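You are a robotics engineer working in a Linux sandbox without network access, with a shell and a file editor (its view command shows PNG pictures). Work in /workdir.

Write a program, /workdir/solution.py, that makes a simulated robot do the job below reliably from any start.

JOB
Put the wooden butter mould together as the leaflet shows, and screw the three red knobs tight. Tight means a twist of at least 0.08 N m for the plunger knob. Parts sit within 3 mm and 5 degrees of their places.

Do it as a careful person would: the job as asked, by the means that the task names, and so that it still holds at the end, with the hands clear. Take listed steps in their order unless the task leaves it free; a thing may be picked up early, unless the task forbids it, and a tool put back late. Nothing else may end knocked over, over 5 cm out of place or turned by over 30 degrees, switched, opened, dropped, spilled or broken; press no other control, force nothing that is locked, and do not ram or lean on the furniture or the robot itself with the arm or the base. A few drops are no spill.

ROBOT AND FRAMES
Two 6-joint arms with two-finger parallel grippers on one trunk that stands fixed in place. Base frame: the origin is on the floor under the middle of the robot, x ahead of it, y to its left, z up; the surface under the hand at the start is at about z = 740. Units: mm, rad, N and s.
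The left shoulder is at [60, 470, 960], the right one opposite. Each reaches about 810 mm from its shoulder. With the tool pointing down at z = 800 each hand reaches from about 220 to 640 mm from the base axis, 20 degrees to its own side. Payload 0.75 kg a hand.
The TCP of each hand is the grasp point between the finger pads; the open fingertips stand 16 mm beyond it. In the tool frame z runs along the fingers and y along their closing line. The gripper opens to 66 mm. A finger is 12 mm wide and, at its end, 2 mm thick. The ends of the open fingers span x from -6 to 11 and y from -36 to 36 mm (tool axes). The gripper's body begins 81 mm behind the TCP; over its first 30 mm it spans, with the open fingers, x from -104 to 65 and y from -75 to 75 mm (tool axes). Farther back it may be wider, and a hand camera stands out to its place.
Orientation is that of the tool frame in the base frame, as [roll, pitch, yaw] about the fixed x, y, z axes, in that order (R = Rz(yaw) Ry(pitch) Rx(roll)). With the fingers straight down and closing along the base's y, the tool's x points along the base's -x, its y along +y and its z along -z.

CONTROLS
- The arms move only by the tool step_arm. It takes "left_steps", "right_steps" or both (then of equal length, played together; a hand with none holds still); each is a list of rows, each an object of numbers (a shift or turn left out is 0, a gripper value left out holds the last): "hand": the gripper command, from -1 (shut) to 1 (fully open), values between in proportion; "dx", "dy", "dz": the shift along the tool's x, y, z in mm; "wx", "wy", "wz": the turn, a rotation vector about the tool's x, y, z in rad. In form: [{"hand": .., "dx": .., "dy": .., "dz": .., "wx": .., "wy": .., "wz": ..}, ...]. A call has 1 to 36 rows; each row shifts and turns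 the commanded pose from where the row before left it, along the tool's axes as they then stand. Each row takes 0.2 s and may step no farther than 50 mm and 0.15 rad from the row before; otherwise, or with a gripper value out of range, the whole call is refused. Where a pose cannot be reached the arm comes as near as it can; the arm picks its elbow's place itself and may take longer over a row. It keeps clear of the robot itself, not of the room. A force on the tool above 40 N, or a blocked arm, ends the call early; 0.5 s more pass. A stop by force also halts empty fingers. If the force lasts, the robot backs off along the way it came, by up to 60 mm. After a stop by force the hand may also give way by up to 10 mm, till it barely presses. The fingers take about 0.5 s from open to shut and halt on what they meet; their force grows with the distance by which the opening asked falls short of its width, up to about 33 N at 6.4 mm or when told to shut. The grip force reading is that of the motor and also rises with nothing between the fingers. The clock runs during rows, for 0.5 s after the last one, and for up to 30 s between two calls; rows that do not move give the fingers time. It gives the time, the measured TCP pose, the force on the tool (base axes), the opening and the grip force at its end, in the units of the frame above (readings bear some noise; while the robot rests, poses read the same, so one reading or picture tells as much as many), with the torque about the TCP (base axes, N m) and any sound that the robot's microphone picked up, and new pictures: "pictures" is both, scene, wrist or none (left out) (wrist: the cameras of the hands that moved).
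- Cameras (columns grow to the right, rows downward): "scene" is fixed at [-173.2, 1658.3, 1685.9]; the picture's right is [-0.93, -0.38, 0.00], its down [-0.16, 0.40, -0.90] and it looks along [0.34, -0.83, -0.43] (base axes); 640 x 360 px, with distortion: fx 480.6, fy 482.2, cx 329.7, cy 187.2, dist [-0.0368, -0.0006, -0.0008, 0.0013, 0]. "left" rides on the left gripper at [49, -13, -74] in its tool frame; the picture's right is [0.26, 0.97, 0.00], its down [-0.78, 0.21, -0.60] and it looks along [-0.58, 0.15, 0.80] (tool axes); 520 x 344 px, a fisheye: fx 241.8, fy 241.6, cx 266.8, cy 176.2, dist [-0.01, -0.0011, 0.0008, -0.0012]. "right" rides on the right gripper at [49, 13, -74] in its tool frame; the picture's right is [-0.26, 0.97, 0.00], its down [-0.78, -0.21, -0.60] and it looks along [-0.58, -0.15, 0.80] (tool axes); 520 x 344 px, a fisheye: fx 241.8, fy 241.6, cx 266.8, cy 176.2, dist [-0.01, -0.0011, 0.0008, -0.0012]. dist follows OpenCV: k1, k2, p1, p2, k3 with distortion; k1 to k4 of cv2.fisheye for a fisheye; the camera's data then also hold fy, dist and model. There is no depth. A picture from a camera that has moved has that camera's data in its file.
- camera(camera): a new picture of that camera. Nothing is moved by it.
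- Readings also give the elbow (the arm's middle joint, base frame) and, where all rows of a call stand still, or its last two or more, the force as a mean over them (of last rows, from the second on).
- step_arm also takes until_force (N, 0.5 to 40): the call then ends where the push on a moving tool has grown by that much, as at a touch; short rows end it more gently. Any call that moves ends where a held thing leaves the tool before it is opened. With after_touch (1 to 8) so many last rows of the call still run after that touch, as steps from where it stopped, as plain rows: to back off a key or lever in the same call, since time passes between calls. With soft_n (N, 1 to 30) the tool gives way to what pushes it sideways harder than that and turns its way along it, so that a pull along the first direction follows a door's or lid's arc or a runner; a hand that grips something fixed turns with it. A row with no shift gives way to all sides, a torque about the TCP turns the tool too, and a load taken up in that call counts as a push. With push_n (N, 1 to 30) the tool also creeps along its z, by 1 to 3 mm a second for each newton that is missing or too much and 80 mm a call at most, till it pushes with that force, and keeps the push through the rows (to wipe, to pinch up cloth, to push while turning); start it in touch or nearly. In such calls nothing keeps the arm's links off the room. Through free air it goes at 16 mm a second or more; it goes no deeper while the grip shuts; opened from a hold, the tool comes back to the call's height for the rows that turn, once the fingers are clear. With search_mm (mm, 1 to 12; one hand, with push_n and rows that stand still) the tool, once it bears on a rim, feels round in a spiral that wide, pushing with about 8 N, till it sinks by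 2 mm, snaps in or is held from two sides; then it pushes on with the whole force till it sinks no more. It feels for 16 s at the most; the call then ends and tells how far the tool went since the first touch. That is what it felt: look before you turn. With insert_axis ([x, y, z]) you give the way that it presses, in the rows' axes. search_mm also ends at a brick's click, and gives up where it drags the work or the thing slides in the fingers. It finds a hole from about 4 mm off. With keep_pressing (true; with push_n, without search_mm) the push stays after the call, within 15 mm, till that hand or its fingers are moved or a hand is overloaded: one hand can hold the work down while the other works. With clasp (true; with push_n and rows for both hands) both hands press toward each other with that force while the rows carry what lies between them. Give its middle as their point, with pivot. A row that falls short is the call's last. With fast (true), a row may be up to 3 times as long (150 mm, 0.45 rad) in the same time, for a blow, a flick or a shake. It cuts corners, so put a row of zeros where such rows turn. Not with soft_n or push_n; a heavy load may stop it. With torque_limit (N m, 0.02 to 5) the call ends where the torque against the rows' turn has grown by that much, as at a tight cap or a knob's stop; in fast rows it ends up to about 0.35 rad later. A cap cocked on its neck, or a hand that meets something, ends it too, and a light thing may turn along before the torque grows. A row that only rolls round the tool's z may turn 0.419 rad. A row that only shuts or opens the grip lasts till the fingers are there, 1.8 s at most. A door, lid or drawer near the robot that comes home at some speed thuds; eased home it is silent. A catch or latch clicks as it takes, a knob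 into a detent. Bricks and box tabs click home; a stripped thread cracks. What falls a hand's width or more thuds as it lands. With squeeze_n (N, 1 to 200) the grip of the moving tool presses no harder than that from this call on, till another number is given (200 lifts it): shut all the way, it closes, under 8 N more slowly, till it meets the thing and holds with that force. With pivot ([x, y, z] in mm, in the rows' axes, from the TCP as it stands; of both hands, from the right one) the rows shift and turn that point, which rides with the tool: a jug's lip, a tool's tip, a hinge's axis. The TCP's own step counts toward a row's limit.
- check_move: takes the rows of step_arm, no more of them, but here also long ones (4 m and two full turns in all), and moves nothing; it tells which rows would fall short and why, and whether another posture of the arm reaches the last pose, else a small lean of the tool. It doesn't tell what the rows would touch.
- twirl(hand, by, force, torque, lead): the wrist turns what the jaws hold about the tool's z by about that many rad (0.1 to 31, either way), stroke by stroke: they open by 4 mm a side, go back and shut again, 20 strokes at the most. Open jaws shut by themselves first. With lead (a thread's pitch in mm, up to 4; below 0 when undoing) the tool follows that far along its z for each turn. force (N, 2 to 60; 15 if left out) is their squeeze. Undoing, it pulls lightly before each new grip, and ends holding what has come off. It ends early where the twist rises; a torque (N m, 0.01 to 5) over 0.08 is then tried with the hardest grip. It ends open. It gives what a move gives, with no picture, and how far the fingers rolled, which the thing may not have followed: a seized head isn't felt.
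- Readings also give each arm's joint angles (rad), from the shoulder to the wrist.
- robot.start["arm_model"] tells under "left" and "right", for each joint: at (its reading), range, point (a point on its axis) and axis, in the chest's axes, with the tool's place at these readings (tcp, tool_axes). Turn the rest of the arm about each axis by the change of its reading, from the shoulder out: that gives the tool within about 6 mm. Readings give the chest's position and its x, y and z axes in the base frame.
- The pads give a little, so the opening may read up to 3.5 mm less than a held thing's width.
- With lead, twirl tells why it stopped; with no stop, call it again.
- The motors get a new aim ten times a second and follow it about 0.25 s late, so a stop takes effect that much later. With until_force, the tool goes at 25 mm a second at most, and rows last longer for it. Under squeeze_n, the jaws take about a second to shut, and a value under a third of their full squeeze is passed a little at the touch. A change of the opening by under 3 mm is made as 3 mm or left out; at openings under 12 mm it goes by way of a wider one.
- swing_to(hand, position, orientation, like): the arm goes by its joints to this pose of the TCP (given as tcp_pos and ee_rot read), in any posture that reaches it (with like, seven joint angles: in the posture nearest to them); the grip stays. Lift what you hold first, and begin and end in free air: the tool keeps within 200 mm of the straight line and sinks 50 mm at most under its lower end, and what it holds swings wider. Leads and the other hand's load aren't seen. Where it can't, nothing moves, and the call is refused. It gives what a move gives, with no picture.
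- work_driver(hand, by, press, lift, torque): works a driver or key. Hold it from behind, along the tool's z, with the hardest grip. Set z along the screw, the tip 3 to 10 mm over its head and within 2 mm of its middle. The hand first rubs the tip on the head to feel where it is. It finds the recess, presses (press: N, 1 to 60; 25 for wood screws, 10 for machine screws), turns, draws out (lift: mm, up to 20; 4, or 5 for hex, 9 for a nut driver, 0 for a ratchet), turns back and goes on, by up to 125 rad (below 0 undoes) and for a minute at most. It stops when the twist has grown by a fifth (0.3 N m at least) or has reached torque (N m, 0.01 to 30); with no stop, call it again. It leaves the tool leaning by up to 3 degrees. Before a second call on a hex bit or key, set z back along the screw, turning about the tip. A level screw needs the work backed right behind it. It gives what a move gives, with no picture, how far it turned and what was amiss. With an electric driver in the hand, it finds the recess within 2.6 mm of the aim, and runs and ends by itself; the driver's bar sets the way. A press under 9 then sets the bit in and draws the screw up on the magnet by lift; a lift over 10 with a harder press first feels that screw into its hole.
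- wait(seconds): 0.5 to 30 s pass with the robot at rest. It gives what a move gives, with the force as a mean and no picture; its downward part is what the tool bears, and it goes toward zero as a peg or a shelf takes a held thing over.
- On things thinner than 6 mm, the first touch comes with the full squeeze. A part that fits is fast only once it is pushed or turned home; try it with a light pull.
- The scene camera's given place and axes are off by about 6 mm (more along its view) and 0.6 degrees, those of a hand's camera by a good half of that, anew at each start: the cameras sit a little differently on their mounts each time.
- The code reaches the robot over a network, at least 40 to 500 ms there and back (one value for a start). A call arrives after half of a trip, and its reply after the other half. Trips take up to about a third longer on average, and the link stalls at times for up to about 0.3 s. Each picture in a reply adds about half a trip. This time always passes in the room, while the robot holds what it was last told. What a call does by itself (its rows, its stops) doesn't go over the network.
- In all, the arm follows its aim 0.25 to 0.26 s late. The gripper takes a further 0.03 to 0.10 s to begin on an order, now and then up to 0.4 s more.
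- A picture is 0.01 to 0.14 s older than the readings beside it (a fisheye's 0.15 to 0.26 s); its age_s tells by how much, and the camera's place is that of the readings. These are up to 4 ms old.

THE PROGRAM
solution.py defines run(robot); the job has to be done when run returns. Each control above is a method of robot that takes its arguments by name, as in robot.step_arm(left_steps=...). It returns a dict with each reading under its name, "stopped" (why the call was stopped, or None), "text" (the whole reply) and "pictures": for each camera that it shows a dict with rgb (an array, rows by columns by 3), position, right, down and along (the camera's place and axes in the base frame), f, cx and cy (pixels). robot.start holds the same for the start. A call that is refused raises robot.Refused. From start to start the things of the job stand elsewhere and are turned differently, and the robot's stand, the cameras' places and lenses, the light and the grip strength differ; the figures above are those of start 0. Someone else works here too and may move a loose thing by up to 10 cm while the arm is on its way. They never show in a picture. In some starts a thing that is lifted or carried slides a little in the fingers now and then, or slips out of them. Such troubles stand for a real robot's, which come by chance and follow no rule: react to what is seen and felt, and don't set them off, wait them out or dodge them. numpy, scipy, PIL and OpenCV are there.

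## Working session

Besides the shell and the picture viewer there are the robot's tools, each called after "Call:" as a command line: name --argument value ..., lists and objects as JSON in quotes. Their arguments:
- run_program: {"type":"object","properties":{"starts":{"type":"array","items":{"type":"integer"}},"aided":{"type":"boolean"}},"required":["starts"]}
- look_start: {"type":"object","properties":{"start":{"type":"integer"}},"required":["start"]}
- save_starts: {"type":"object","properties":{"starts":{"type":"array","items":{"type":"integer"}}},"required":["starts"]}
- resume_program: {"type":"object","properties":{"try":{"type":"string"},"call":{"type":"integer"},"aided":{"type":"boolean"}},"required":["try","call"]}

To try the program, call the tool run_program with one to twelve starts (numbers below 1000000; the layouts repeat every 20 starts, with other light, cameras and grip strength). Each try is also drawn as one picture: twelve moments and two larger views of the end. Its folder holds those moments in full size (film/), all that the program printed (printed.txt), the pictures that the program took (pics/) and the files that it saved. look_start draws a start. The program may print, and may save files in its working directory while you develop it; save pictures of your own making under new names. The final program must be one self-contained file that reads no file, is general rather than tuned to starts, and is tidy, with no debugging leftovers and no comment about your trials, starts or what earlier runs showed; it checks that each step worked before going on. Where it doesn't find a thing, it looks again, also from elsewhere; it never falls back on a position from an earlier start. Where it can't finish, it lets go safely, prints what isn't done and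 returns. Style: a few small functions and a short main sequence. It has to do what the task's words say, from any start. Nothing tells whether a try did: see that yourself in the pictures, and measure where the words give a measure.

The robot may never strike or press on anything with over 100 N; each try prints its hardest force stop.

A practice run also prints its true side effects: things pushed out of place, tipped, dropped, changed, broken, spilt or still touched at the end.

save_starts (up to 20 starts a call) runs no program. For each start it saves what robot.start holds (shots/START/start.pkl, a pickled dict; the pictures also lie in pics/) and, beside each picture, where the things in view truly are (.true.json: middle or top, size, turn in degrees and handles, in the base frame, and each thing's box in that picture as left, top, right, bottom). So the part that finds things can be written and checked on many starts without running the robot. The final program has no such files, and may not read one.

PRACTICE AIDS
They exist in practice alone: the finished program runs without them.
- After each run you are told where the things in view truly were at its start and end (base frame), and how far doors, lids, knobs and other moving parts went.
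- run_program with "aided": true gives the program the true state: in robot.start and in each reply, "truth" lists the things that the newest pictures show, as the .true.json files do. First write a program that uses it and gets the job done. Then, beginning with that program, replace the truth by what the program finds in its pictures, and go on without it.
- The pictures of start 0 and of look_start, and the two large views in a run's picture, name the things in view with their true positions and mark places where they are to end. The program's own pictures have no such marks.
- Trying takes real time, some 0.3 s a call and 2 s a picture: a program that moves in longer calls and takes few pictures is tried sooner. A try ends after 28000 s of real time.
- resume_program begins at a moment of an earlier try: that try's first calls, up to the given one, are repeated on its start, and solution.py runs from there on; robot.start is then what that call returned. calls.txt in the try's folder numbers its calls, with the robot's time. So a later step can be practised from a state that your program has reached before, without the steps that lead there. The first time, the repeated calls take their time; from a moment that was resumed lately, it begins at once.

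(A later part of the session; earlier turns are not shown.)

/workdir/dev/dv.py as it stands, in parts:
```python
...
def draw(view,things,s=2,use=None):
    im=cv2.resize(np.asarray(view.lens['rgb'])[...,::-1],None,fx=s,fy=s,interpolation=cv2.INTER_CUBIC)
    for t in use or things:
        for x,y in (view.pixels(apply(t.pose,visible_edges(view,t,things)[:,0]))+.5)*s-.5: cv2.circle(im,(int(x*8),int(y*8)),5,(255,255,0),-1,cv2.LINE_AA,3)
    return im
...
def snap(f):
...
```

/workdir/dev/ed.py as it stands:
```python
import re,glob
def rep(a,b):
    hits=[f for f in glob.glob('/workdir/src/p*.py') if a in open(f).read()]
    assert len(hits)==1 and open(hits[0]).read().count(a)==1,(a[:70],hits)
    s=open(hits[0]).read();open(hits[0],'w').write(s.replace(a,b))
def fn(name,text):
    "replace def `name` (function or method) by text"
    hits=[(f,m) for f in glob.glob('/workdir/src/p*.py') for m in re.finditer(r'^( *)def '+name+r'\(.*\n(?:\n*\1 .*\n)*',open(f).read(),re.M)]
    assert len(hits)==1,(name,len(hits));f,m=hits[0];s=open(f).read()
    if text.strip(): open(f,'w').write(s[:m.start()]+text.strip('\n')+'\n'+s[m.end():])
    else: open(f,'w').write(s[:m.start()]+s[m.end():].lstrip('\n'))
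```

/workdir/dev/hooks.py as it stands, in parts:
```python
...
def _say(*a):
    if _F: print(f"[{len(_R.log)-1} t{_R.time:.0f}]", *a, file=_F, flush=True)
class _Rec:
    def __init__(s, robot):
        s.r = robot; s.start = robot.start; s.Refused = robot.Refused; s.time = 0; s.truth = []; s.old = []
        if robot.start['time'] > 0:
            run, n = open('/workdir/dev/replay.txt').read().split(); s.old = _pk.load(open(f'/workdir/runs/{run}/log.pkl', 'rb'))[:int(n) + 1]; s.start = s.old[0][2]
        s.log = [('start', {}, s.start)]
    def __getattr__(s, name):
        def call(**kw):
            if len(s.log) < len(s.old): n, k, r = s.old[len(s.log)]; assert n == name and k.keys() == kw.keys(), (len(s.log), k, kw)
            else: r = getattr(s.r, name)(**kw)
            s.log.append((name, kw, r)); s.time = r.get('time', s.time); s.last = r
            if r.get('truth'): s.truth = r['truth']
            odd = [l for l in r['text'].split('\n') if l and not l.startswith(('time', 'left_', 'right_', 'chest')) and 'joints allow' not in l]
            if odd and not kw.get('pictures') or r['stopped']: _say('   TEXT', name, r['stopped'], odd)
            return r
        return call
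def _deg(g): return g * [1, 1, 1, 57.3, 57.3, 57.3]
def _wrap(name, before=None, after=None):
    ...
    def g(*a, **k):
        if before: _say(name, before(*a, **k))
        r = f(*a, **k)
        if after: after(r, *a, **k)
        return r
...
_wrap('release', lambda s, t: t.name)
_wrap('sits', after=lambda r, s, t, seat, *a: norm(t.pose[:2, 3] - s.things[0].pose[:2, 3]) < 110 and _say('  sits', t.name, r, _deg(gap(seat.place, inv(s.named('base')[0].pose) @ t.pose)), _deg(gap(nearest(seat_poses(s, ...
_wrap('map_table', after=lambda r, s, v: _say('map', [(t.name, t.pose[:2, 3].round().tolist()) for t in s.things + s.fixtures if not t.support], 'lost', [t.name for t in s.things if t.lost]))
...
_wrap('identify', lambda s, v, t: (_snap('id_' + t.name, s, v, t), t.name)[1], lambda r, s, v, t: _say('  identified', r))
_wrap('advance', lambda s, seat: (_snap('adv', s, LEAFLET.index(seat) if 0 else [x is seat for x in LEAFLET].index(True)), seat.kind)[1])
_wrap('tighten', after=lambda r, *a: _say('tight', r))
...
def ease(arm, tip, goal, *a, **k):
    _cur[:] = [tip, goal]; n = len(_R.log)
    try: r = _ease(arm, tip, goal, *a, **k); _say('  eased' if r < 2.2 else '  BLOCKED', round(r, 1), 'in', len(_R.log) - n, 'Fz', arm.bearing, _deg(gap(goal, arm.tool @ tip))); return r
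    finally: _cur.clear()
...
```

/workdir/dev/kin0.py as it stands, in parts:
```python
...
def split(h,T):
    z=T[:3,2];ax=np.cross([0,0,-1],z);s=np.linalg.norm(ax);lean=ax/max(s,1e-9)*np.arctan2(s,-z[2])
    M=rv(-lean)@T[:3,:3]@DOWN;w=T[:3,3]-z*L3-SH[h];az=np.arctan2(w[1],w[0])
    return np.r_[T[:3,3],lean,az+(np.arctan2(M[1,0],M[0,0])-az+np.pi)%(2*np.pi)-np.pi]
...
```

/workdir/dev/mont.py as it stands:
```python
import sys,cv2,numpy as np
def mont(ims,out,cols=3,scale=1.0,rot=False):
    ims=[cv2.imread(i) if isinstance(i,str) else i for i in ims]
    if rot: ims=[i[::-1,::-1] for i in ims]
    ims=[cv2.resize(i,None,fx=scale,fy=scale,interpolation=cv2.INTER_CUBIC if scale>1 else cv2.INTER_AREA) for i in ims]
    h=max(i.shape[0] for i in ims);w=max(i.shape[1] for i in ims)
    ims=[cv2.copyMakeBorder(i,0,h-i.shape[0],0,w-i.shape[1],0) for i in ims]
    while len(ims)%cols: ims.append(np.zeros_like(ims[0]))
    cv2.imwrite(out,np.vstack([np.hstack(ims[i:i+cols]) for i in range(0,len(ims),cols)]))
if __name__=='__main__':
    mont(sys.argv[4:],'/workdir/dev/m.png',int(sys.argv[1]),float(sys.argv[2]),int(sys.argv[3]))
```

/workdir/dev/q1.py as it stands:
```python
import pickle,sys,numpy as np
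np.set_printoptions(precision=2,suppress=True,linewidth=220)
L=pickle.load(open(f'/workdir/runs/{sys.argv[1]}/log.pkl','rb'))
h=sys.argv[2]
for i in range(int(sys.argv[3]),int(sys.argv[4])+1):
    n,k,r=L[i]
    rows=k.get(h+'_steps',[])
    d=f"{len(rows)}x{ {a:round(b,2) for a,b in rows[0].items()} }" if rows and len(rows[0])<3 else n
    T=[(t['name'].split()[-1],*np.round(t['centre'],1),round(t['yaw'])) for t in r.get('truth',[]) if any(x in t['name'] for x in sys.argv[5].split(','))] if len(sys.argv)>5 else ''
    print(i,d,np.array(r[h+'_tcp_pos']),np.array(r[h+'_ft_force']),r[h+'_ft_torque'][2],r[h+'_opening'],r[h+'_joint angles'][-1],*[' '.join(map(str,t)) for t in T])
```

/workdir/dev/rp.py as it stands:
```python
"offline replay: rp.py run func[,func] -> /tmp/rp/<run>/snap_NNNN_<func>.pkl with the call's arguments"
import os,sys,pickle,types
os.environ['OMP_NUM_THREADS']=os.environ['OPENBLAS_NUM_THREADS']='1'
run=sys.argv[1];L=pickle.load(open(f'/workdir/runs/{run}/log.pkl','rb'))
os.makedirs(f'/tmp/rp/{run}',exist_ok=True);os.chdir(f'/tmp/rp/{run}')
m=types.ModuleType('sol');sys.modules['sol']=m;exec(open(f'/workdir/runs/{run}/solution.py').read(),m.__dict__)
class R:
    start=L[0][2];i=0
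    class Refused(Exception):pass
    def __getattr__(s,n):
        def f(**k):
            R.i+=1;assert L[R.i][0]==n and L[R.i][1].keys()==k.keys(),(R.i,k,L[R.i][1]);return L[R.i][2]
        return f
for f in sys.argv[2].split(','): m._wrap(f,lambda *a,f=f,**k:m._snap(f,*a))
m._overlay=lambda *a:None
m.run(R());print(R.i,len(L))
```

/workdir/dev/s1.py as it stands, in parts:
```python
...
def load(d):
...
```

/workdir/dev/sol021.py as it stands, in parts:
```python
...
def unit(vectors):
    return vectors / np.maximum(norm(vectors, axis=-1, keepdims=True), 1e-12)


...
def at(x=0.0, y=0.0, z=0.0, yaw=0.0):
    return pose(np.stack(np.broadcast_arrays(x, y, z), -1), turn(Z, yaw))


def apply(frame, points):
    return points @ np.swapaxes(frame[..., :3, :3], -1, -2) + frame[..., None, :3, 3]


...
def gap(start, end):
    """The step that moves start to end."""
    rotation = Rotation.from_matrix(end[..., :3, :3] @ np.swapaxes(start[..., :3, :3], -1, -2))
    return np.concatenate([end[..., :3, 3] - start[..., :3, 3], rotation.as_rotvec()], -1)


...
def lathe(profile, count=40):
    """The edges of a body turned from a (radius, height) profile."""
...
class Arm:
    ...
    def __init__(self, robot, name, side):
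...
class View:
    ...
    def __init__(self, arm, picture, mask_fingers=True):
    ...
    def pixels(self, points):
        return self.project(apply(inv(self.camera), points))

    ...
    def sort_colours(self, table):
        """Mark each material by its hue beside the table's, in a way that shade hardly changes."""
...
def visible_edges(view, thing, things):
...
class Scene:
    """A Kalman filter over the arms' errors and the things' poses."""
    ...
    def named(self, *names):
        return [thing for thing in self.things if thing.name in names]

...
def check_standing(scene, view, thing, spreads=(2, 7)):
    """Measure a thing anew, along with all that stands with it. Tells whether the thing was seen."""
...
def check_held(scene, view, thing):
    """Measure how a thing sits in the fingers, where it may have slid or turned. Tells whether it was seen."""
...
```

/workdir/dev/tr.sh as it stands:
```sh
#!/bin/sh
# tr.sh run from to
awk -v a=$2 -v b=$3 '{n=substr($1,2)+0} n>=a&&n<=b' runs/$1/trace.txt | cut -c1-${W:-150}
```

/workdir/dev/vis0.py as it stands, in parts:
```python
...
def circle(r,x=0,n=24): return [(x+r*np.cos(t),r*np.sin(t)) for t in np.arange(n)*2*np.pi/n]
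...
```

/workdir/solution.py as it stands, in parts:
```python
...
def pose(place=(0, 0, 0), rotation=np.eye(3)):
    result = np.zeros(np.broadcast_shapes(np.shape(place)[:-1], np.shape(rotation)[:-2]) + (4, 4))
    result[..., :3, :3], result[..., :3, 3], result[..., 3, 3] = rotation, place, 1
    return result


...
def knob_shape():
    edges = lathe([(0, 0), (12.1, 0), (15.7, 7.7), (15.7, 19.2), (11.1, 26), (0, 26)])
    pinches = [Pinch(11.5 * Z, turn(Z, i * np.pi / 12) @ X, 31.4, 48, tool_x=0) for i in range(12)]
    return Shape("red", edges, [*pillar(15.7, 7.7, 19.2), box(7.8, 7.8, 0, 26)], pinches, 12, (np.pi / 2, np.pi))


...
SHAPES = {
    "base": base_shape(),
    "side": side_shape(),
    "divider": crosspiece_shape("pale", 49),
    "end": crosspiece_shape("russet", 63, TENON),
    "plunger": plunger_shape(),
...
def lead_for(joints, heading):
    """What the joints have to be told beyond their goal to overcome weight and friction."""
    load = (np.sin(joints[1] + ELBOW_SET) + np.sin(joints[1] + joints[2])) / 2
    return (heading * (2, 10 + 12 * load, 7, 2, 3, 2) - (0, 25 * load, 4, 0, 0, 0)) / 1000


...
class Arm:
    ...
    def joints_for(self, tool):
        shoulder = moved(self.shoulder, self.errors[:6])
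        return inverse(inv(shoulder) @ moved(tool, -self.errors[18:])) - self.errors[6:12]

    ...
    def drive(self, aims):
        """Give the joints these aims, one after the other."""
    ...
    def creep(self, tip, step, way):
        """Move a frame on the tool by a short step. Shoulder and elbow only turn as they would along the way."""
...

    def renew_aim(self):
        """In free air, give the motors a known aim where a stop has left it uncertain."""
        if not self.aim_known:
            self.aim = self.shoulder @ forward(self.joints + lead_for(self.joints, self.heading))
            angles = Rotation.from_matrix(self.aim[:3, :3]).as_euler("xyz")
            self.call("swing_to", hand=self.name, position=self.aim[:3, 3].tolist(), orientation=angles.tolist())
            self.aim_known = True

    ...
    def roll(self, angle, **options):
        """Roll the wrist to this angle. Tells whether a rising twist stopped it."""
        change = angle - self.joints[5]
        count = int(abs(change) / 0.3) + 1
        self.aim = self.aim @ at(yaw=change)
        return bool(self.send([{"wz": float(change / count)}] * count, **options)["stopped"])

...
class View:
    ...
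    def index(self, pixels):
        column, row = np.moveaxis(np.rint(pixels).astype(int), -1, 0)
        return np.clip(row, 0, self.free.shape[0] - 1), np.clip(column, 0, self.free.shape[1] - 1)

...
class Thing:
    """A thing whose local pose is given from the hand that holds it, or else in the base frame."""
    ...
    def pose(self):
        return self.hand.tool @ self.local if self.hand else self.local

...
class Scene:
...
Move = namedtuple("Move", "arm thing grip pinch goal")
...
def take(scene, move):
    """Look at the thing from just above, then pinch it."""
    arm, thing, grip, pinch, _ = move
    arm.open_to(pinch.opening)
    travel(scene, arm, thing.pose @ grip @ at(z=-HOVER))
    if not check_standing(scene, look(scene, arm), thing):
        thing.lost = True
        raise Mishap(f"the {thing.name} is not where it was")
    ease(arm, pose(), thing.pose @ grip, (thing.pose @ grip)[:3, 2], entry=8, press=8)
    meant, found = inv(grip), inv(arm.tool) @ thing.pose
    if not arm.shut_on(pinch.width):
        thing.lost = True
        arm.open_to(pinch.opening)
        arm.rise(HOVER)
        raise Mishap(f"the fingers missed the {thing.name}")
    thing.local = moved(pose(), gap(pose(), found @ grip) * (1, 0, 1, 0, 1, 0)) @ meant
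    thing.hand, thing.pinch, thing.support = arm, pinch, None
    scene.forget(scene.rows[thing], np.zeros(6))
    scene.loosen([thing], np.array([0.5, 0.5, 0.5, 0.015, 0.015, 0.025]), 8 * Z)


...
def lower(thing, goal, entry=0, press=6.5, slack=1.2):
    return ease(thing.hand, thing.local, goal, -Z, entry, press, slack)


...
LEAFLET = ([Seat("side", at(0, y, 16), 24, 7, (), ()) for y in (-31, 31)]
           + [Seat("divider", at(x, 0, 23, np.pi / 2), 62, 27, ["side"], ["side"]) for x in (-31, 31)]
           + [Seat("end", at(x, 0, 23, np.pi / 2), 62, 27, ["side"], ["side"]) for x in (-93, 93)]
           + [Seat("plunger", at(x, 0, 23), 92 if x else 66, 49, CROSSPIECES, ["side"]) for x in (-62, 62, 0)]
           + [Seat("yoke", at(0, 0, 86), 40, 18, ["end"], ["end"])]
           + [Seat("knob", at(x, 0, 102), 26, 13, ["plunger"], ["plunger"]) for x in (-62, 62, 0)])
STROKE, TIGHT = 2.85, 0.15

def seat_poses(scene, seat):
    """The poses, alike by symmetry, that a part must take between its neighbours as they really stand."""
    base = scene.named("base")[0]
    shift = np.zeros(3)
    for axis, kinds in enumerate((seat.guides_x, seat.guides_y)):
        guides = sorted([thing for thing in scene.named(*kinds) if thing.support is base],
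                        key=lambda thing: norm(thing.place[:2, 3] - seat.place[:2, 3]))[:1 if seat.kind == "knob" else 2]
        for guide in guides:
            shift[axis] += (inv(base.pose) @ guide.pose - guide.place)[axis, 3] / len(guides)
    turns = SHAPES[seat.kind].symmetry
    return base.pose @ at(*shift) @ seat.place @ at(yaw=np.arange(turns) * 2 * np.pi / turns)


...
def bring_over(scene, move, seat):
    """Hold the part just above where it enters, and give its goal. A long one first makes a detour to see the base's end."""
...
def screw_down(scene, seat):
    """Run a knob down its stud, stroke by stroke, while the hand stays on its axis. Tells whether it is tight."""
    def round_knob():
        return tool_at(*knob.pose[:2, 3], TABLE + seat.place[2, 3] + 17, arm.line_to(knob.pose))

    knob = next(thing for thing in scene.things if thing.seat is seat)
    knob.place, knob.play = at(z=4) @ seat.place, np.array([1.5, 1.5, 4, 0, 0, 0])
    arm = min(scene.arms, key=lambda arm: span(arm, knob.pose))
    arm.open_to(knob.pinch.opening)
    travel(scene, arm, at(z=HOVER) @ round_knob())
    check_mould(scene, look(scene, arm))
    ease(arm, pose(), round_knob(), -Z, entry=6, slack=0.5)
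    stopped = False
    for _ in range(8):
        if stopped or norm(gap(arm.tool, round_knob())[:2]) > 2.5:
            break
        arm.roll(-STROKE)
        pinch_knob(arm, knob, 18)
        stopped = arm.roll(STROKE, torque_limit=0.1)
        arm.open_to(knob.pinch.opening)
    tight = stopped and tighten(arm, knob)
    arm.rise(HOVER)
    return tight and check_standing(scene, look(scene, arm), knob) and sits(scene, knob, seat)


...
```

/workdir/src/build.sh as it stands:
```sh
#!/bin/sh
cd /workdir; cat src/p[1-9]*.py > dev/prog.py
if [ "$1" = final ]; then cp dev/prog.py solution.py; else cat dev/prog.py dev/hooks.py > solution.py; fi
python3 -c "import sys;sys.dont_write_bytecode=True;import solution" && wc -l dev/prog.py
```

```bash
cd /workdir/dev; sleep 30; cat /tmp/a.txt; cat > k5.py <<'EOF'
from dv import *
def snap1(f):
    a=snap(f);v=a[1];d=dict(v.__dict__);v.__init__(v.arm,v.lens);v.__dict__.update(d);v.sort_colours(a[0].table_colour[v.arm]);return a
if __name__=='__main__':
  ims=[]
  for f in sorted(glob.glob('/tmp/rp/021_start27/*check_held.pkl')):
    s,v,t,truth=snap1(f)
    if t.name!='knob':continue
    c=v.pixels(apply(t.pose,13*Z))[0].round().astype(int);k=5
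    im=np.asarray(v.lens['rgb'])[...,::-1];im=np.uint8(255*(im/255.)**.7)
    im=cv2.resize(im,None,fx=k,fy=k,interpolation=cv2.INTER_CUBIC)
    v.free[:]=1
    for x,y in (v.pixels(apply(t.pose,visible_edges(v,t,s.things)[:,0]))+.5)*k-.5: cv2.circle(im,(int(x*8),int(y*8)),8,(255,255,0),-1,cv2.LINE_AA,3)
    ims.append(im[(c[1]-50)*k:(c[1]+50)*k,(c[0]-50)*k:(c[0]+50)*k][::-1,::-1])
  mont(ims,'m.png',3)
EOF
python3 k5.py
```

```text
1106 1107
```

View /workdir/dev/m.png

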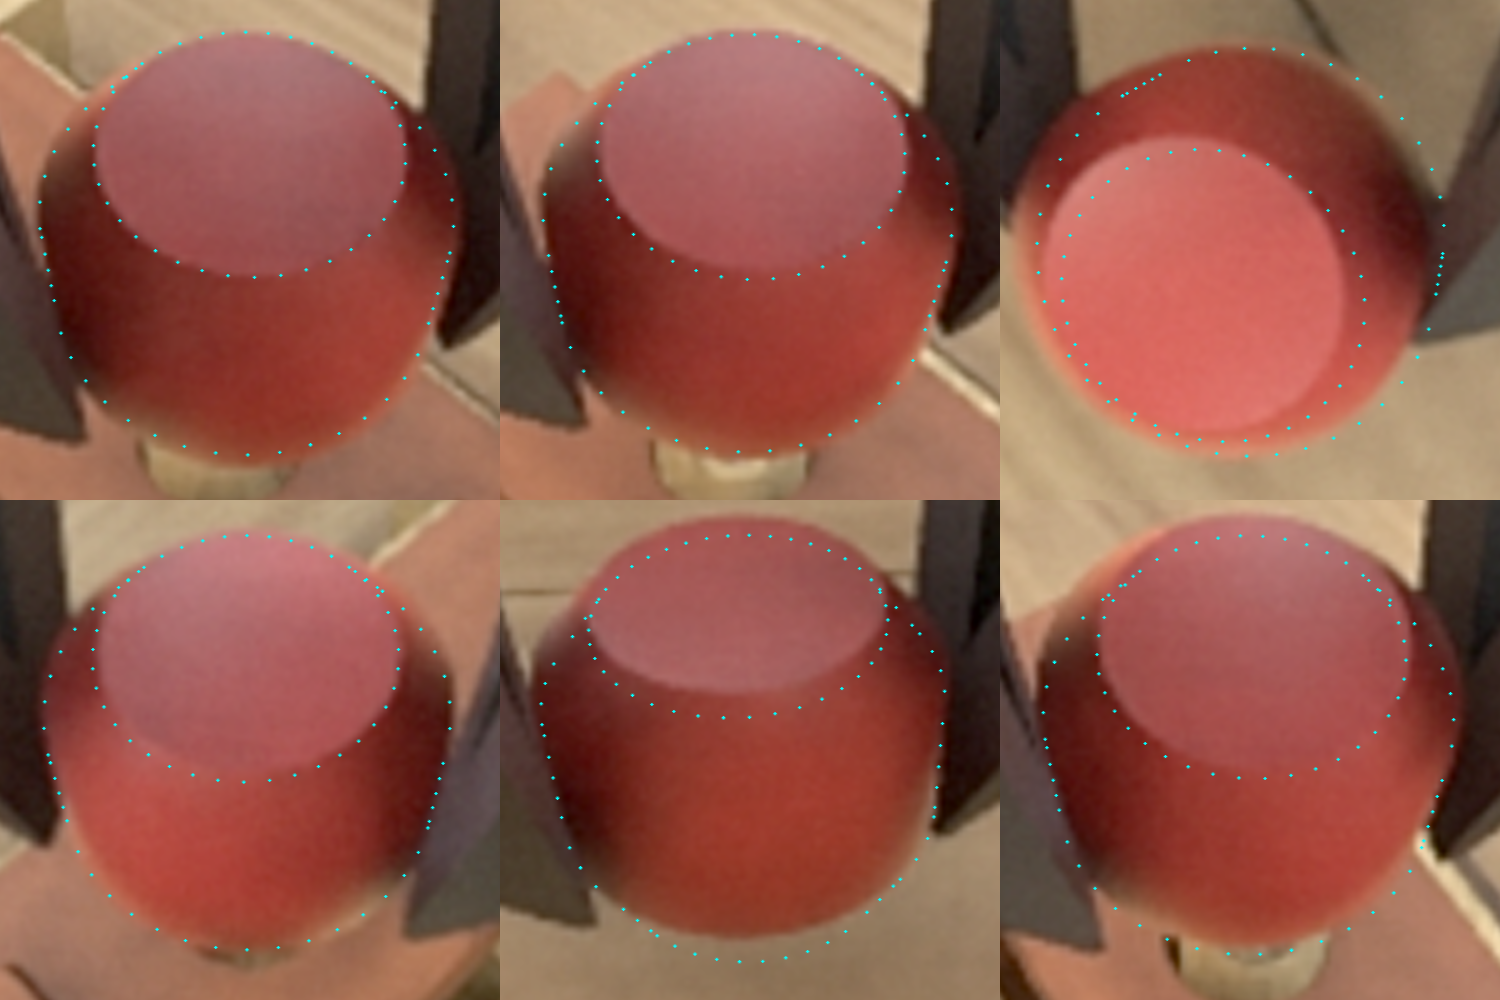

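```bash
cd /workdir/dev; cat > k6.py <<'EOF'
from k5 import *
F=[f for f in sorted(glob.glob('/tmp/rp/021_start27/*check_held.pkl')) if snap(f)[2].name=='knob']
for prof in [(12.1,15.7,7.7,19.2,11.1),(12,16,7.8,19.5,11.2),(12.3,16,7.8,19.5,11.3),(12,16,7.8,18.2,11.2),(12,15.9,7.8,19.5,11.25)]:
    a,r,z1,z2,b=prof;print(prof)
    for f in F:
        s,v,t,truth=snap1(f);t.shape=t.shape._replace(edges=lathe([(0,0),(a,0),(r,z1),(r,z2),(b,26),(0,26)]))
        p=t.local;check_held(s,v,t);g=gap(p,t.local)
        ray=unit(apply(p,13*Z)[0]-v.arm.mount[:3,3]);gc=gap(p@at(z=13),t.local@at(z=13))
        print('  ',f[-19:-15],g*[1,1,1,57,57,57],'ray',round(gc[:3]@ray,2),'y of axis',apply(t.local,11*Z)[0])
EOF
python3 k6.py
```

```text
(12.1, 15.7, 7.7, 19.2, 11.1)
   0575 [ 1.54  0.36 -1.01 -0.73  1.66  0.07] ray -1.47 y of axis [1.1  0.22 6.25]
   0720 [ 1.13  0.49 -1.23 -1.23  1.93  0.09] ray -1.41 y of axis [0.97 0.25 7.7 ]
   0849 [ 1.16  1.43 -0.39 -0.34  2.83  0.54] ray -0.87 y of axis [ 5.55  0.22 10.39]
   0880 [ 0.5  -0.27 -0.91  0.11  1.5  -0.09] ray -0.88 y of axis [-0.31 -0.25  6.7 ]
   0925 [-1.49  0.08 -0.93 -0.59 -0.29  0.29] ray -0.07 y of axis [-1.08 -0.04  8.33]
   0957 [-0.37  0.11 -2.58 -0.39 -2.36 -0.03] ray -2.24 y of axis [-1.15  0.03  5.14]
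(12, 16, 7.8, 19.5, 11.2)
   0575 [ 1.16  0.09 -0.51 -0.43  1.73  0.  ] ray -0.82 y of axis [0.71 0.01 6.75]
   0720 [ 0.7   0.12 -0.61 -0.85  1.96  0.04] ray -0.63 y of axis [ 0.54 -0.05  8.31]
   0849 [ 0.3   1.61  1.15 -0.38  2.75  0.64] ray 0.9 y of axis [ 4.7   0.42 11.93]
   0880 [ 0.13 -0.07 -0.29  0.04  1.62  0.14] ray -0.13 y of axis [-0.7  -0.07  7.33]
   0925 [-1.25 -0.02 -0.99 -0.42  0.27  0.35] ray -0.14 y of axis [-0.94 -0.12  8.3 ]
   0957 [-1.03  0.24 -2.16 -0.94 -3.04 -0.04] ray -1.62 y of axis [-1.68  0.05  5.56]
(12.3, 16, 7.8, 19.5, 11.3)
   0575 [ 1.1   0.06 -0.25 -0.63  1.96  0.04] ray -0.53 y of axis [ 0.6  -0.06  7.01]
   0720 [ 0.7   0.11 -0.4  -0.98  2.36  0.09] ray -0.4 y of axis [ 0.47 -0.08  8.53]
   0849 [ 0.28  1.63  1.12 -0.34  2.5   0.74] ray 0.91 y of axis [ 4.72  0.45 11.94]
   0880 [ 0.18 -0.1  -0.13  0.2   2.05  0.07] ray 0.04 y of axis [-0.74 -0.06  7.49]
   0925 [-1.81 -0.02 -0.36 -0.65  0.17  0.48] ray 0.67 y of axis [-1.48 -0.17  8.92]
   0957 [-0.94  0.15 -1.96 -0.94 -2.49  0.06] ray -1.43 y of axis [-1.69 -0.03  5.76]
(12, 16, 7.8, 18.2, 11.2)
   0575 [ 0.89  0.22 -0.18 -0.73  1.61  0.03] ray -0.43 y of axis [0.46 0.08 7.08]
   0720 [ 0.61  0.53 -0.66 -1.51  1.8  -0.07] ray -0.68 y of axis [0.48 0.24 8.26]
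   0849 [ 1.31  1.47  0.09 -0.32  3.39  0.68] ray -0.54 y of axis [ 5.62  0.28 10.79]
   0880 [ 0.05 -0.58 -0.28  0.93  1.5   0.03] ray -0.13 y of axis [-0.77 -0.41  7.33]
   0925 [-1.24  0.22 -1.07 -0.73  0.21  0.6 ] ray -0.25 y of axis [-0.91  0.06  8.21]
   0957 [-1.08  0.11 -1.82 -0.71 -2.62 -0.04] ray -1.25 y of axis [-1.81 -0.03  5.9 ]
(12, 15.9, 7.8, 19.5, 11.25)
   0575 [ 1.3   0.17 -0.48 -0.64  2.06  0.06] ray -0.83 y of axis [0.79 0.04 6.78]
   0720 [ 0.79  0.26 -0.66 -1.15  2.15 -0.  ] ray -0.7 y of axis [0.6  0.04 8.27]
   0849 [ 0.5   1.57  0.74 -0.33  2.59  0.71] ray 0.46 y of axis [ 4.92  0.39 11.54]
   0880 [ 0.28 -0.09 -0.37  0.1   1.87  0.11] ray -0.24 y of axis [-0.6  -0.07  7.25]
   0925 [-1.34  0.08 -0.84 -0.64  0.39  0.46] ray 0.05 y of axis [-1.05 -0.07  8.45]
   0957 [-0.68  0.17 -2.24 -0.87 -2.43 -0.08] ray -1.8 y of axis [-1.45  0.    5.48]
```

```bash
cd /workdir/dev; cat > k7.py <<'EOF'
from k5 import *
ims=[]
for f in sorted(glob.glob('/tmp/rp/021_start27/*check_standing.pkl')):
    a=snap(f)
    if a[2].name!='base' or int(f.split('snap_')[1][:4])<555:continue
    a=snap1(f);s,v,t,truth=*a[:3],a[-1]
    res={};M=Scene.measure
    def m(sc,vv,th):
        res[th]=M(sc,vv,th);return res[th]
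    Scene.measure=m;check_standing(*a[:-1]);Scene.measure=M
    y=s.named('yoke')[0];e0=err(y,truth)
    print(f.split('snap_')[1][:4],v.arm.name,'yoke',e0,'base',err(t,truth),*[f"{err(p,truth)[:2]} {res[p] and round(res[p])}" for p in s.named('plunger')])
    if len(ims)<4:ims.append(draw(v,s.things,3,s.named('plunger','yoke'))[::-1,::-1][350:1000,350:1200])
mont(ims,'m.png',2)
EOF
python3 k7.py
```

```text
0555 left yoke [ 1.9  -1.15  0.5 ] base [2.4  0.25 0.45] [2.64 0.31] 0 [ 1.16 -0.81] 0 [2.4  1.25] 0
0575 right yoke [ 2.04 -0.21  0.79] base [ 3.23 -0.21  0.27] [ 3.28 -0.14] 0 [ 2.18 -1.28] None [3.23 0.79] None
0588 right yoke [ 2.76 -0.12  0.57] base [2.32 0.17 0.33] [ 1.43 -1.76] None [ 1.21 -0.9 ] None [ 1.32 -0.83] 0
0591 right yoke [3.35 0.01 0.55] base [3.45 0.1  0.35] [ 2.58 -1.84] None [ 2.32 -0.97] None [ 2.45 -0.9 ] 0
0720 right yoke [ 3.34 -0.11  0.72] base [ 3.47 -0.46  0.38] [ 3.64 -0.39] None [4.31 0.48] 0 [3.47 0.54] 0
0734 right yoke [ 2.36 -0.02  0.47] base [2.72 0.72 0.55] [ 3.07 -0.22] 0 [2.36 0.67] None [ 2.72 -0.28] 0
0880 left yoke [ 2.08 -0.19  0.38] base [3.59 0.33 0.2 ] [ 3.56 -0.6 ] None [3.63 0.25] None [ 3.59 -0.67] None
0893 left yoke [ 2.11 -0.27  0.25] base [ 2.47 -0.07  0.32] [ 1.57 -1.  ] None [ 0.36 -0.14] None [ 1.47 -1.07] 0
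0957 right yoke [2.89 0.2  0.68] base [2.95 0.18 0.41] [ 2.16 -0.76] None [0.75 0.12] 0 [ 1.95 -0.82] 0
0969 right yoke [3.11 0.18 0.65] base [3.12 0.24 0.44] [ 2.35 -0.69] 0 [1.88 0.18] None [ 2.12 -0.76] 0
0973 left yoke [2.3  0.37 0.49] base [2.32 0.7  0.63] [ 1.76 -0.24] None [0.89 0.65] None [ 1.32 -0.3 ] 0
1003 left yoke [ 0.74 59.84 -1.94] base [-0.26 57.84 -1.94] [ 1.96 -1.3 ] None [ 1.51 60.99] None [ 3.74 -1.16] None
1019 left yoke [3.31 0.18 0.13] base [ 2.35 -0.83 -0.02] [3.65 1.32] 0 [2.04 2.02] None [2.35 2.17] 0
```

View /workdir/dev/m.png

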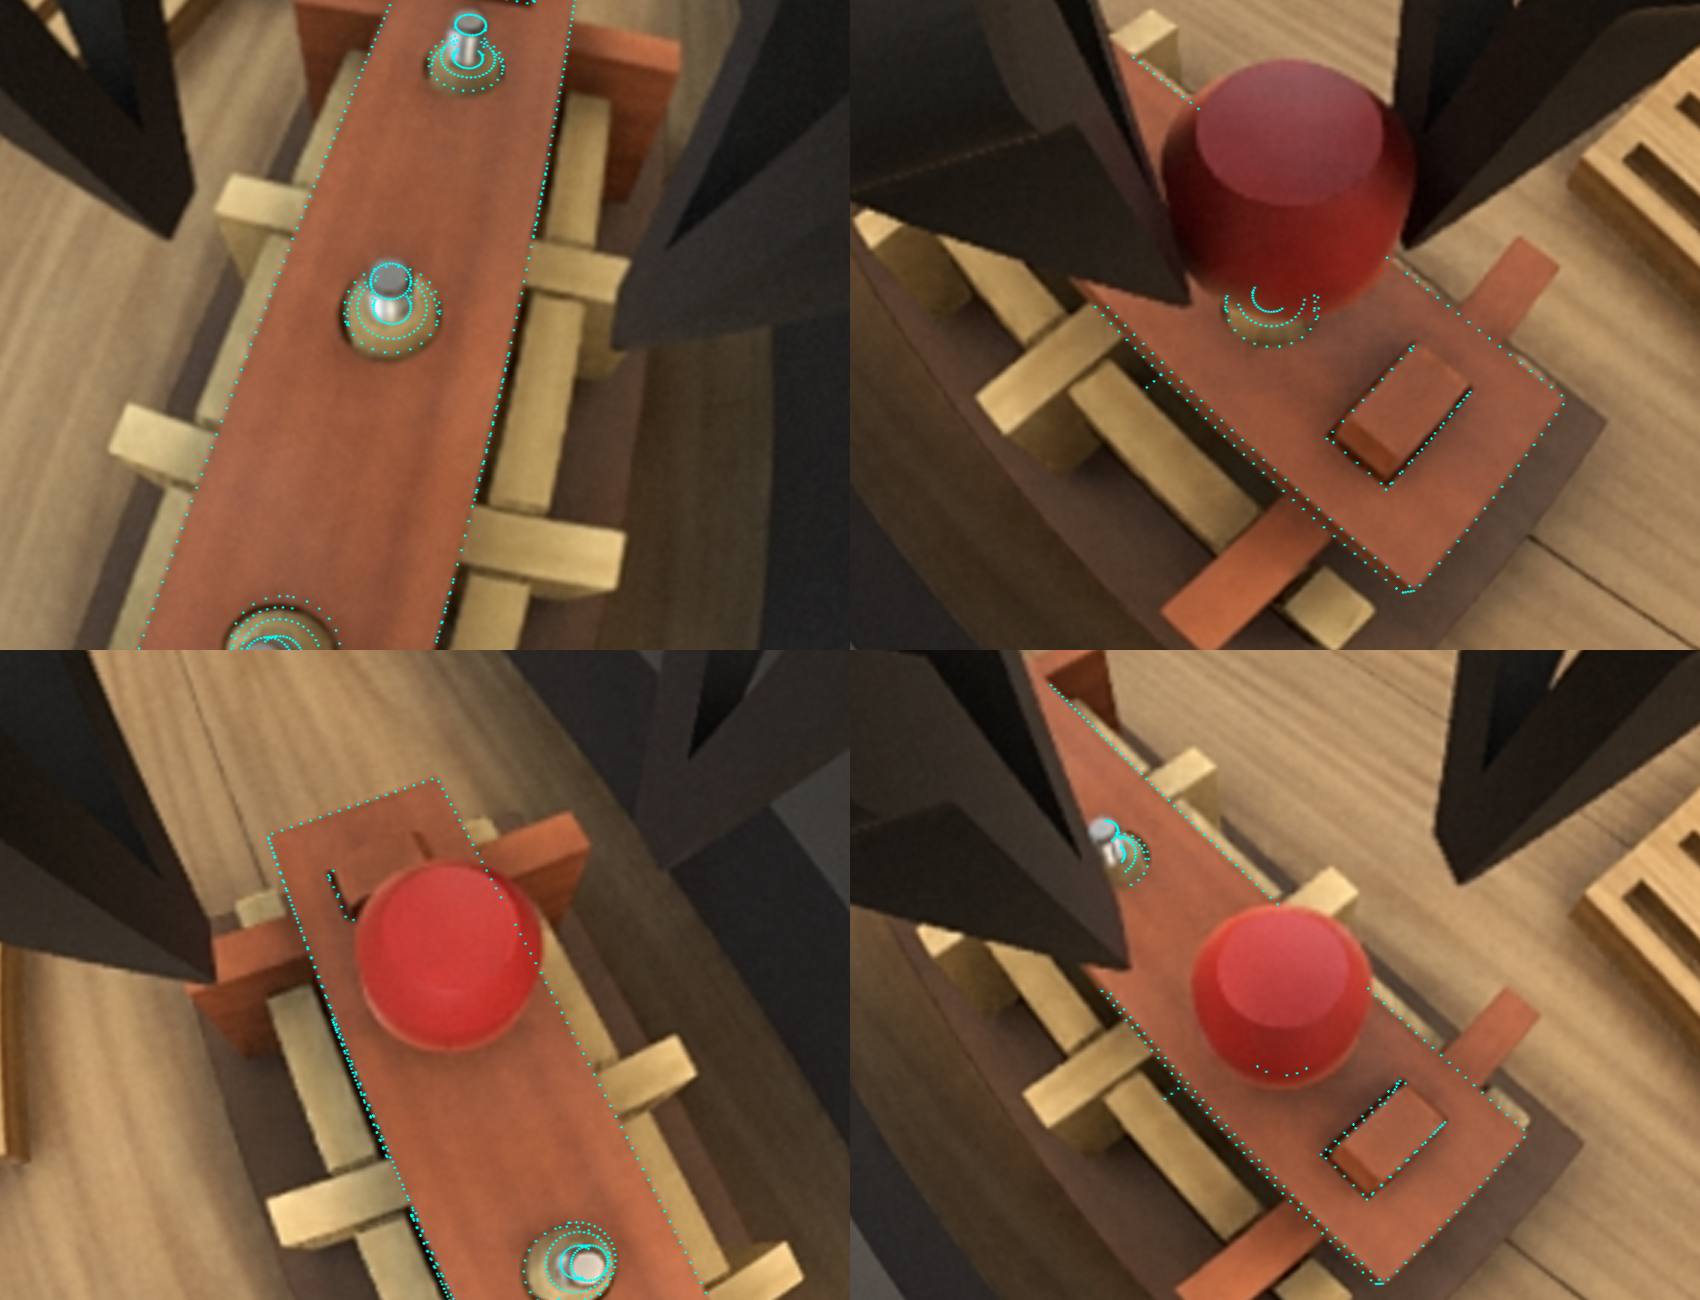

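```bash
cd /workdir/src; PYTHONPATH=../dev python3 - <<'EOF'
from ed import *
rep("(0, 0), (12.1, 0), (15.7, 7.7), (15.7, 19.2), (11.1, 26), (0, 26)","(0, 0), (12.2, 0), (16, 7.8), (16, 19.3), (11.3, 26), (0, 26)")
rep("31.4, 48, tool_x=0","30, 46, tool_x=0")
rep('26, 13, ["plunger"], ["plunger"])','26, 13, ["yoke"], ["yoke"])')
fn('seat_poses','''def seat_poses(scene, seat):
    """The poses, alike by symmetry, that a part must take between its neighbours as they really stand."""
    base, shift = scene.named("base")[0], np.zeros(3)
    for axis, kinds in enumerate((seat.guides_x, seat.guides_y)):
        guides = sorted([thing for thing in scene.named(*kinds) if thing.support is base],
                        key=lambda thing: norm(thing.place[:2, 3] - seat.place[:2, 3]))[:2]
        for guide in guides:
            shift[axis] += (inv(base.pose) @ guide.pose @ inv(guide.place) @ seat.place - seat.place)[axis, 3] / len(guides)
    turns = SHAPES[seat.kind].symmetry
    return base.pose @ at(*shift) @ seat.place @ at(yaw=np.arange(turns) * 2 * np.pi / turns)
''')
fn('ease','''def ease(arm, tip, goal, way, size, entry, press=6.5, slack=1.2):
    """Ease a frame on the tool along a way to its goal, or until it bears on something. Gives how far short it is.

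    Close to the entry, so far short of the goal, it only goes on while a thing of this size is within slack of the line.
    """
    for count in range(80):
        step = gap(arm.tool @ tip, goal)
        short = step[:3] @ way
        if short < 0.7 or arm.bearing > press and count:
            break
        step[:3] -= short * way
        step[abs(step) < np.r_[0.2, 0.2, 0.2, np.array([1.8, 1.8, 0.8]) / (size + 45)]] = 0
        astray = norm(step * (1, 1, 1, 0, 0, size)) - slack - 0.01 * count
        if -2 < short - entry < 4:
            stride = 0.2 if astray > 0 else 2
        else:
            stride = 2 if astray > 1.2 else np.clip(abs(short - entry) / 2, 2, 7)
        step[:3] += min(stride, short) * way
        arm.creep(tip, step, way)
    return short
''')
rep("(thing.pose @ grip)[:3, 2], entry=8, press=8)","(thing.pose @ grip)[:3, 2], 20, entry=8, press=8)")
rep("goal, -Z, entry, press, slack)","goal, -Z, thing.extent[0], entry, press, slack)")
rep("round_knob(), -Z, entry=6, slack=0.5)","round_knob(), -Z, 20, entry=6, slack=0.7)")
rep("TABLE + seat.place[2, 3] + 17","TABLE + seat.place[2, 3] + 24")
rep('''    def renew_aim(self):''','''    def relax(self):
        """Stop pressing on whatever the tool touches."""
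        self.heading = np.zeros(6)
        self.drive([self.joints + lead_for(self.joints, self.heading)])

    def renew_aim(self):''')
EOF
cd ..; python3 - <<'EOF'
s=open('dev/hooks.py').read()
s=s.replace("""        if robot.start['time'] > 0:
            run, n = open('/workdir/dev/replay.txt').read().split(); s.old = _pk.load(open(f'/workdir/runs/{run}/log.pkl', 'rb'))[:int(n) + 1]; s.start = s.old[0][2]
        s.log = [('start', {}, s.start)]
""","""        s.log = [('start', {}, s.start)]
        if robot.start['time'] > 0: _resume(s, open('/workdir/dev/replay.txt').read().strip())
""")
s=s.replace("""            if len(s.log) < len(s.old): n, k, r = s.old[len(s.log)]; assert n == name and k.keys() == kw.keys(), (len(s.log), k, kw)
            else: r = getattr(s.r, name)(**kw)
""","""            r = getattr(s.r, name)(**kw)
""")
s=s.replace("def _deg(g)","""def _resume(rec, f):
    class U(_pk.Unpickler):
        def persistent_load(s, n): return rec if n == 'robot' else globals()[n]
    scene = U(open(f, 'rb')).load()[0]; rec.log *= int(f.split('snap_')[1][:4]) + 1; g = globals()
    for t in scene.things + scene.fixtures:
        n = Thing(t.name, t.local); t.__dict__ = {**n.__dict__, **t.__dict__, 'shape': n.shape, 'boxes': n.boxes, 'extent': n.extent}
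    Scene.__init__ = lambda s, robot: s.__dict__.update(scene.__dict__)
    g['find_camera'] = g['survey'] = lambda *a: True
    if n := sum(bool(t.seat) for t in scene.things): g['draw_base_near'] = g['survey']; g['_SKIP'] = n; del LEAFLET[:n]
_SKIP = 0
def _deg(g)""",1)
s=s.replace("LEAFLET.index(seat) if 0 else [x","_SKIP + [x")
open('dev/hooks.py','w').write(s)
EOF
cp /tmp/rp/021_start27/snap_0720_check_held.pkl runs/021_start27/; echo /workdir/runs/021_start27/snap_0720_check_held.pkl > dev/replay.txt
cat > dev/x1.py <<'EOF'

def _tr(tag, arm):
    r = _R.last
    _say('X', tag, np.array(r[arm.name + '_tcp_pos']), r[arm.name + '_ft_force'][2], arm.opening, *[(*map(round, t['centre']), t['tilt']) for t in r['truth'] if ('knob' in t['name'] or 'plunger' in t['name']) and abs(t['centre'][1] - 50) < 20 or 'yoke' in t['name']])
def free_hands(scene):
    knob = next(t for t in scene.things if t.hand); arm = knob.hand; seat = LEAFLET[0]
    goals = seat_poses(scene, seat)
    move = Move(arm, knob, inv(knob.local), knob.pinch, goals[abs(arm.joints_for(goals @ inv(knob.local))[:, 5] + 2.4).argmin()])
    for k, off in enumerate([(2.5, 2.), (0, 0), (-3, 0), (0, 0), (0, -2), (1.5, 0), (0, 2), (0, 0)]):
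        try:
            goal = at(*off) @ bring_over(scene, move, seat); _tr('over', arm)
            s = lower(knob, at(z=5) @ goal, seat.entry - 5, 5.5, 0.5) + 5; _tr(f'touch {off} {s:.1f}', arm)
            arm.relax(); _tr('relaxed', arm)
            arm.roll(STROKE, torque_limit=0.15); _tr('rolled', arm)
            lower(knob, at(z=-5) @ knob.pose, 0, 5.5, 3); _tr(f'second {knob.pose[2, 3] - goal[2, 3]:.1f}', arm)
            arm.relax(); arm.roll(-STROKE); _tr('back', arm)
        except Mishap as m: _say('MISHAP', m)
    raise SystemError
EOF
src/build.sh; cat dev/x1.py >> solution.py
```

```text
1534 dev/prog.py
```

Call:
resume_program --try "021_start27" --call 720 --aided true

```text
start 27: the program ran to its end; ended at 920 s after 0 calls; force stops 0; side effects: mould knob2 is still touched; picture: runs/023_start27/film.png
truly, at the start (base frame, mm): mould base middle [396.0, 61.0, 751.0], turned -91.0 degrees; mould side middle [413.0, 386.0, 776.0], turned -89.0 degrees; mould side middle [455.0, 387.0, 776.0], turned -89.0 degrees; mould divider middle [428.0, -168.0, 772.0], turned -101.0 degrees; mould divider middle [472.0, -176.0, 772.0], turned -101.0 degrees; mould end middle [515.0, -184.0, 788.0], turned -101.0 degrees; mould end middle [558.0, -192.0, 788.0], turned -101.0 degrees; butter plunger middle [733.0, 487.0, 785.0], turned 16.0 degrees; butter plunger middle [533.0, 354.0, 785.0], turned -90.0 degrees; butter plunger middle [607.0, 423.0, 785.0], turned -44.0 degrees; mould yoke middle [564.0, 178.0, 746.0], turned -79.0 degrees; plunger knob middle [663.0, -277.0, 753.0], turned -9.0 degrees; plunger knob middle [532.0, -302.0, 753.0], turned -96.0 degrees; plunger knob middle [367.0, -211.0, 753.0], turned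 3.0 degrees; short draining rack middle [493.0, -180.0, 750.0], turned -101.0 degrees; long draining rack middle [434.0, 386.0, 750.0], turned -89.0 degrees
truly, at the end (base frame, mm): mould base middle [280.0, -12.0, 751.0], turned -93.0 degrees; mould side middle [311.0, -14.0, 784.0], turned -93.0 degrees; mould side middle [249.0, -11.0, 784.0], turned -93.0 degrees; mould divider middle [279.0, -43.0, 788.0], turned 177.0 degrees; mould divider middle [281.0, 18.0, 787.0], turned 177.0 degrees; mould end middle [275.0, -106.0, 803.0], turned -3.0 degrees; mould end middle [284.0, 81.0, 803.0], turned -3.0 degrees; butter plunger middle [280.0, -13.0, 808.0], turned -3.0 degrees; butter plunger middle [277.0, -74.0, 808.0], turned -6.0 degrees; butter plunger middle [282.0, 49.0, 808.0], turned -92.0 degrees; mould yoke middle [280.0, -13.0, 832.0], turned -93.0 degrees; plunger knob middle [663.0, -277.0, 753.0], turned -9.0 degrees; plunger knob middle [284.0, 49.0, 878.0], turned -117.0 degrees; plunger knob middle [277.0, -74.0, 855.0], turned 56.0 degrees; long draining rack middle [432.0, 386.0, 750.0], turned -89.0 degrees; short draining rack middle [492.0, -182.0, 750.0], turned -101.0 degrees
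```

```bash
cd /workdir; W=220 dev/tr.sh 023_start27 720 1000 | grep -E 'X |MISHAP|TEXT|Error|File' | sed -E 's/ +/ /g; s/,//g'
```

```text
(no output)
```

```bash
cd /workdir; cat runs/023_start27/trace.txt | cut -c1-200 | tail -20; cat runs/023_start27/printed.txt | tail
```

```text
[720 t0] /workdir/runs/023_start27
[720 t0] Traceback (most recent call last):
  File "solution.py", line 1635, in run
    try: _run(_R); _say('END')
         ~~~~^^^^
  File "solution.py", line 1519, in run
    find_camera(scene, arm, robot.start["pictures"][arm.name])
                            ~~~~~~~~~~~~~~~~~~~~~~~^^^^^^^^^^
KeyError: 'left'

[720 t0] cpu 0.0013288399999999978
```

```bash
cd /workdir; sed -i "s/    g\['find_camera'\] = g\['survey'\] = lambda \*a: True/    g['find_camera'] = g['survey'] = lambda *a: True; rec.start = {**rec.start, 'pictures': dict(left=0, right=0)}/" dev/hooks.py; src/build.sh; cat dev/x1.py >> solution.py
```

```text
1534 dev/prog.py
```

Call:
resume_program --try "021_start27" --call 720 --aided true

```text
start 27: the program ran to its end; ended at 1005 s after 58 calls; force stops 0; side effects: mould knob2 is still touched; picture: runs/024_start27/film.png
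truly, at the start (base frame, mm): mould base middle [396.0, 61.0, 751.0], turned -91.0 degrees; mould side middle [413.0, 386.0, 776.0], turned -89.0 degrees; mould side middle [455.0, 387.0, 776.0], turned -89.0 degrees; mould divider middle [428.0, -168.0, 772.0], turned -101.0 degrees; mould divider middle [472.0, -176.0, 772.0], turned -101.0 degrees; mould end middle [515.0, -184.0, 788.0], turned -101.0 degrees; mould end middle [558.0, -192.0, 788.0], turned -101.0 degrees; butter plunger middle [733.0, 487.0, 785.0], turned 16.0 degrees; butter plunger middle [533.0, 354.0, 785.0], turned -90.0 degrees; butter plunger middle [607.0, 423.0, 785.0], turned -44.0 degrees; mould yoke middle [564.0, 178.0, 746.0], turned -79.0 degrees; plunger knob middle [663.0, -277.0, 753.0], turned -9.0 degrees; plunger knob middle [532.0, -302.0, 753.0], turned -96.0 degrees; plunger knob middle [367.0, -211.0, 753.0], turned 3.0 degrees; short draining rack middle [493.0, -180.0, 750.0], turned -101.0 degrees; long draining rack middle [434.0, 386.0, 750.0], turned -89.0 degrees
truly, at the end (base frame, mm): mould base middle [280.0, -12.0, 751.0], turned -93.0 degrees; mould side middle [312.0, -12.0, 784.0], turned -93.0 degrees; mould side middle [250.0, -9.0, 784.0], turned -93.0 degrees; mould divider middle [279.0, -42.0, 787.0], turned 177.0 degrees; mould divider middle [283.0, 20.0, 787.0], turned 177.0 degrees; mould end middle [276.0, -103.0, 804.0], turned -3.0 degrees; mould end middle [286.0, 83.0, 803.0], turned -3.0 degrees; butter plunger middle [282.0, -10.0, 808.0], turned -3.0 degrees; butter plunger middle [277.0, -72.0, 808.0], turned -3.0 degrees; butter plunger middle [285.0, 53.0, 808.0], turned -93.0 degrees; mould yoke middle [281.0, -9.0, 832.0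], turned -93.0 degrees; plunger knob middle [663.0, -277.0, 753.0], turned -9.0 degrees; plunger knob middle [285.0, 54.0, 863.0], turned -132.0 degrees; plunger knob middle [277.0, -72.0, 855.0], turned 59.0 degrees; long draining rack middle [432.0, 386.0, 750.0], turned -89.0 degrees; short draining rack middle [492.0, -182.0, 750.0], turned -101.0 degrees
```

```bash
cd /workdir; W=220 dev/tr.sh 024_start27 720 1000 | grep -E 'X |MISHAP|TEXT|Error|File' | sed -E 's/ +/ /g; s/,//g'; tail -3 runs/024_start27/trace.txt
```

```text
[722 t926] X over [287.8 43.6 884.5] -0.4 30.9 (282 49 808 0) (280 -13 832 0) (284 49 876 1)
[735 t938] X touch (2.5 2.0) 10.1 [289.9 45.4 874.3] 6.2 30.9 (283 49 808 0) (280 -13 832 0) (285 51 865 2)
[736 t939] X relaxed [290.1 45.9 874.3] 7.4 30.9 (283 49 808 0) (280 -13 832 0) (286 51 865 2)
[737 t943] X rolled [291.7 45.7 875.5] 2.2 30.9 (283 51 808 0) (280 -12 832 0) (287 52 867 3)
[738 t944] X second 9.0 [291.7 45.7 874. ] 6.9 30.9 (283 51 808 0) (280 -12 832 0) (287 52 865 2)
[740 t949] X back [290.8 47.1 874.7] 1.7 30.7 (283 51 808 0) (281 -12 832 0) (287 53 866 1)
[743 t952] X over [289.7 43.9 888.1] -1.0 30.7 (283 51 808 0) (281 -12 832 0) (285 50 879 2)
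[748 t958] X touch (0 0) 11.4 [284.9 47.2 874.1] 11.3 30.7 (283 52 808 1) (281 -10 832 0) (281 53 866 1)
[749 t958] X relaxed [285. 47.4 874. ] 5.7 30.7 (284 52 808 1) (281 -10 832 0) (281 53 866 1)
[750 t963] X rolled [286.1 48.5 875.9] -0.7 30.7 (283 51 808 0) (281 -11 832 0) (282 54 867 3)
[751 t964] X second 10.9 [286.2 48.8 873.6] 9.0 30.7 (283 51 808 0) (281 -11 832 0) (282 54 865 2)
[753 t969] X back [286.5 48.6 874.4] -2.5 29.2 (284 52 808 0) (281 -11 832 0) (280 52 867 4)
[757 t973] X over [286.4 44.9 889.4] 1.5 29.2 (284 52 808 0) (281 -11 832 0) (280 49 882 5)
[760 t977] X touch (-3 0) 10.7 [287.3 46.7 872.8] 9.9 29.2 (284 53 808 1) (281 -10 832 0) (280 51 866 3)
[761 t977] X relaxed [287.5 47. 872.9] -0.1 29.2 (284 52 808 0) (281 -11 832 0) (281 51 866 3)
[762 t982] X rolled [288.5 48.7 877.1] 1.9 29.0 (284 52 808 0) (281 -11 832 0) (284 51 870 3)
[763 t982] X second 8.4 [289.4 48.8 870.8] 1.8 29.2 (283 51 808 2) (280 -11 832 0) (285 51 864 2)
[765 t986] TEXT step_arm stopped in row 7 (right hand): the held thing left the tool; the commanded pose is now the measured one ['stopped in row 7 (right hand): the held thing left the tool; the commanded pose is now
[765 t986] MISHAP the right arm stopped (stopped in row 7 (right hand): the held thing left the tool; the commanded pose is now the measured one)
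[770 t997] MISHAP the knob is not seen in the fingers
[772 t999] MISHAP the knob is not seen in the fingers
[774 t1001] MISHAP the knob is not seen in the fingers
[776 t1003] MISHAP the knob is not seen in the fingers
[778 t1005] MISHAP the knob is not seen in the fingers
SystemError

[778 t1005] cpu 5.99237559
```

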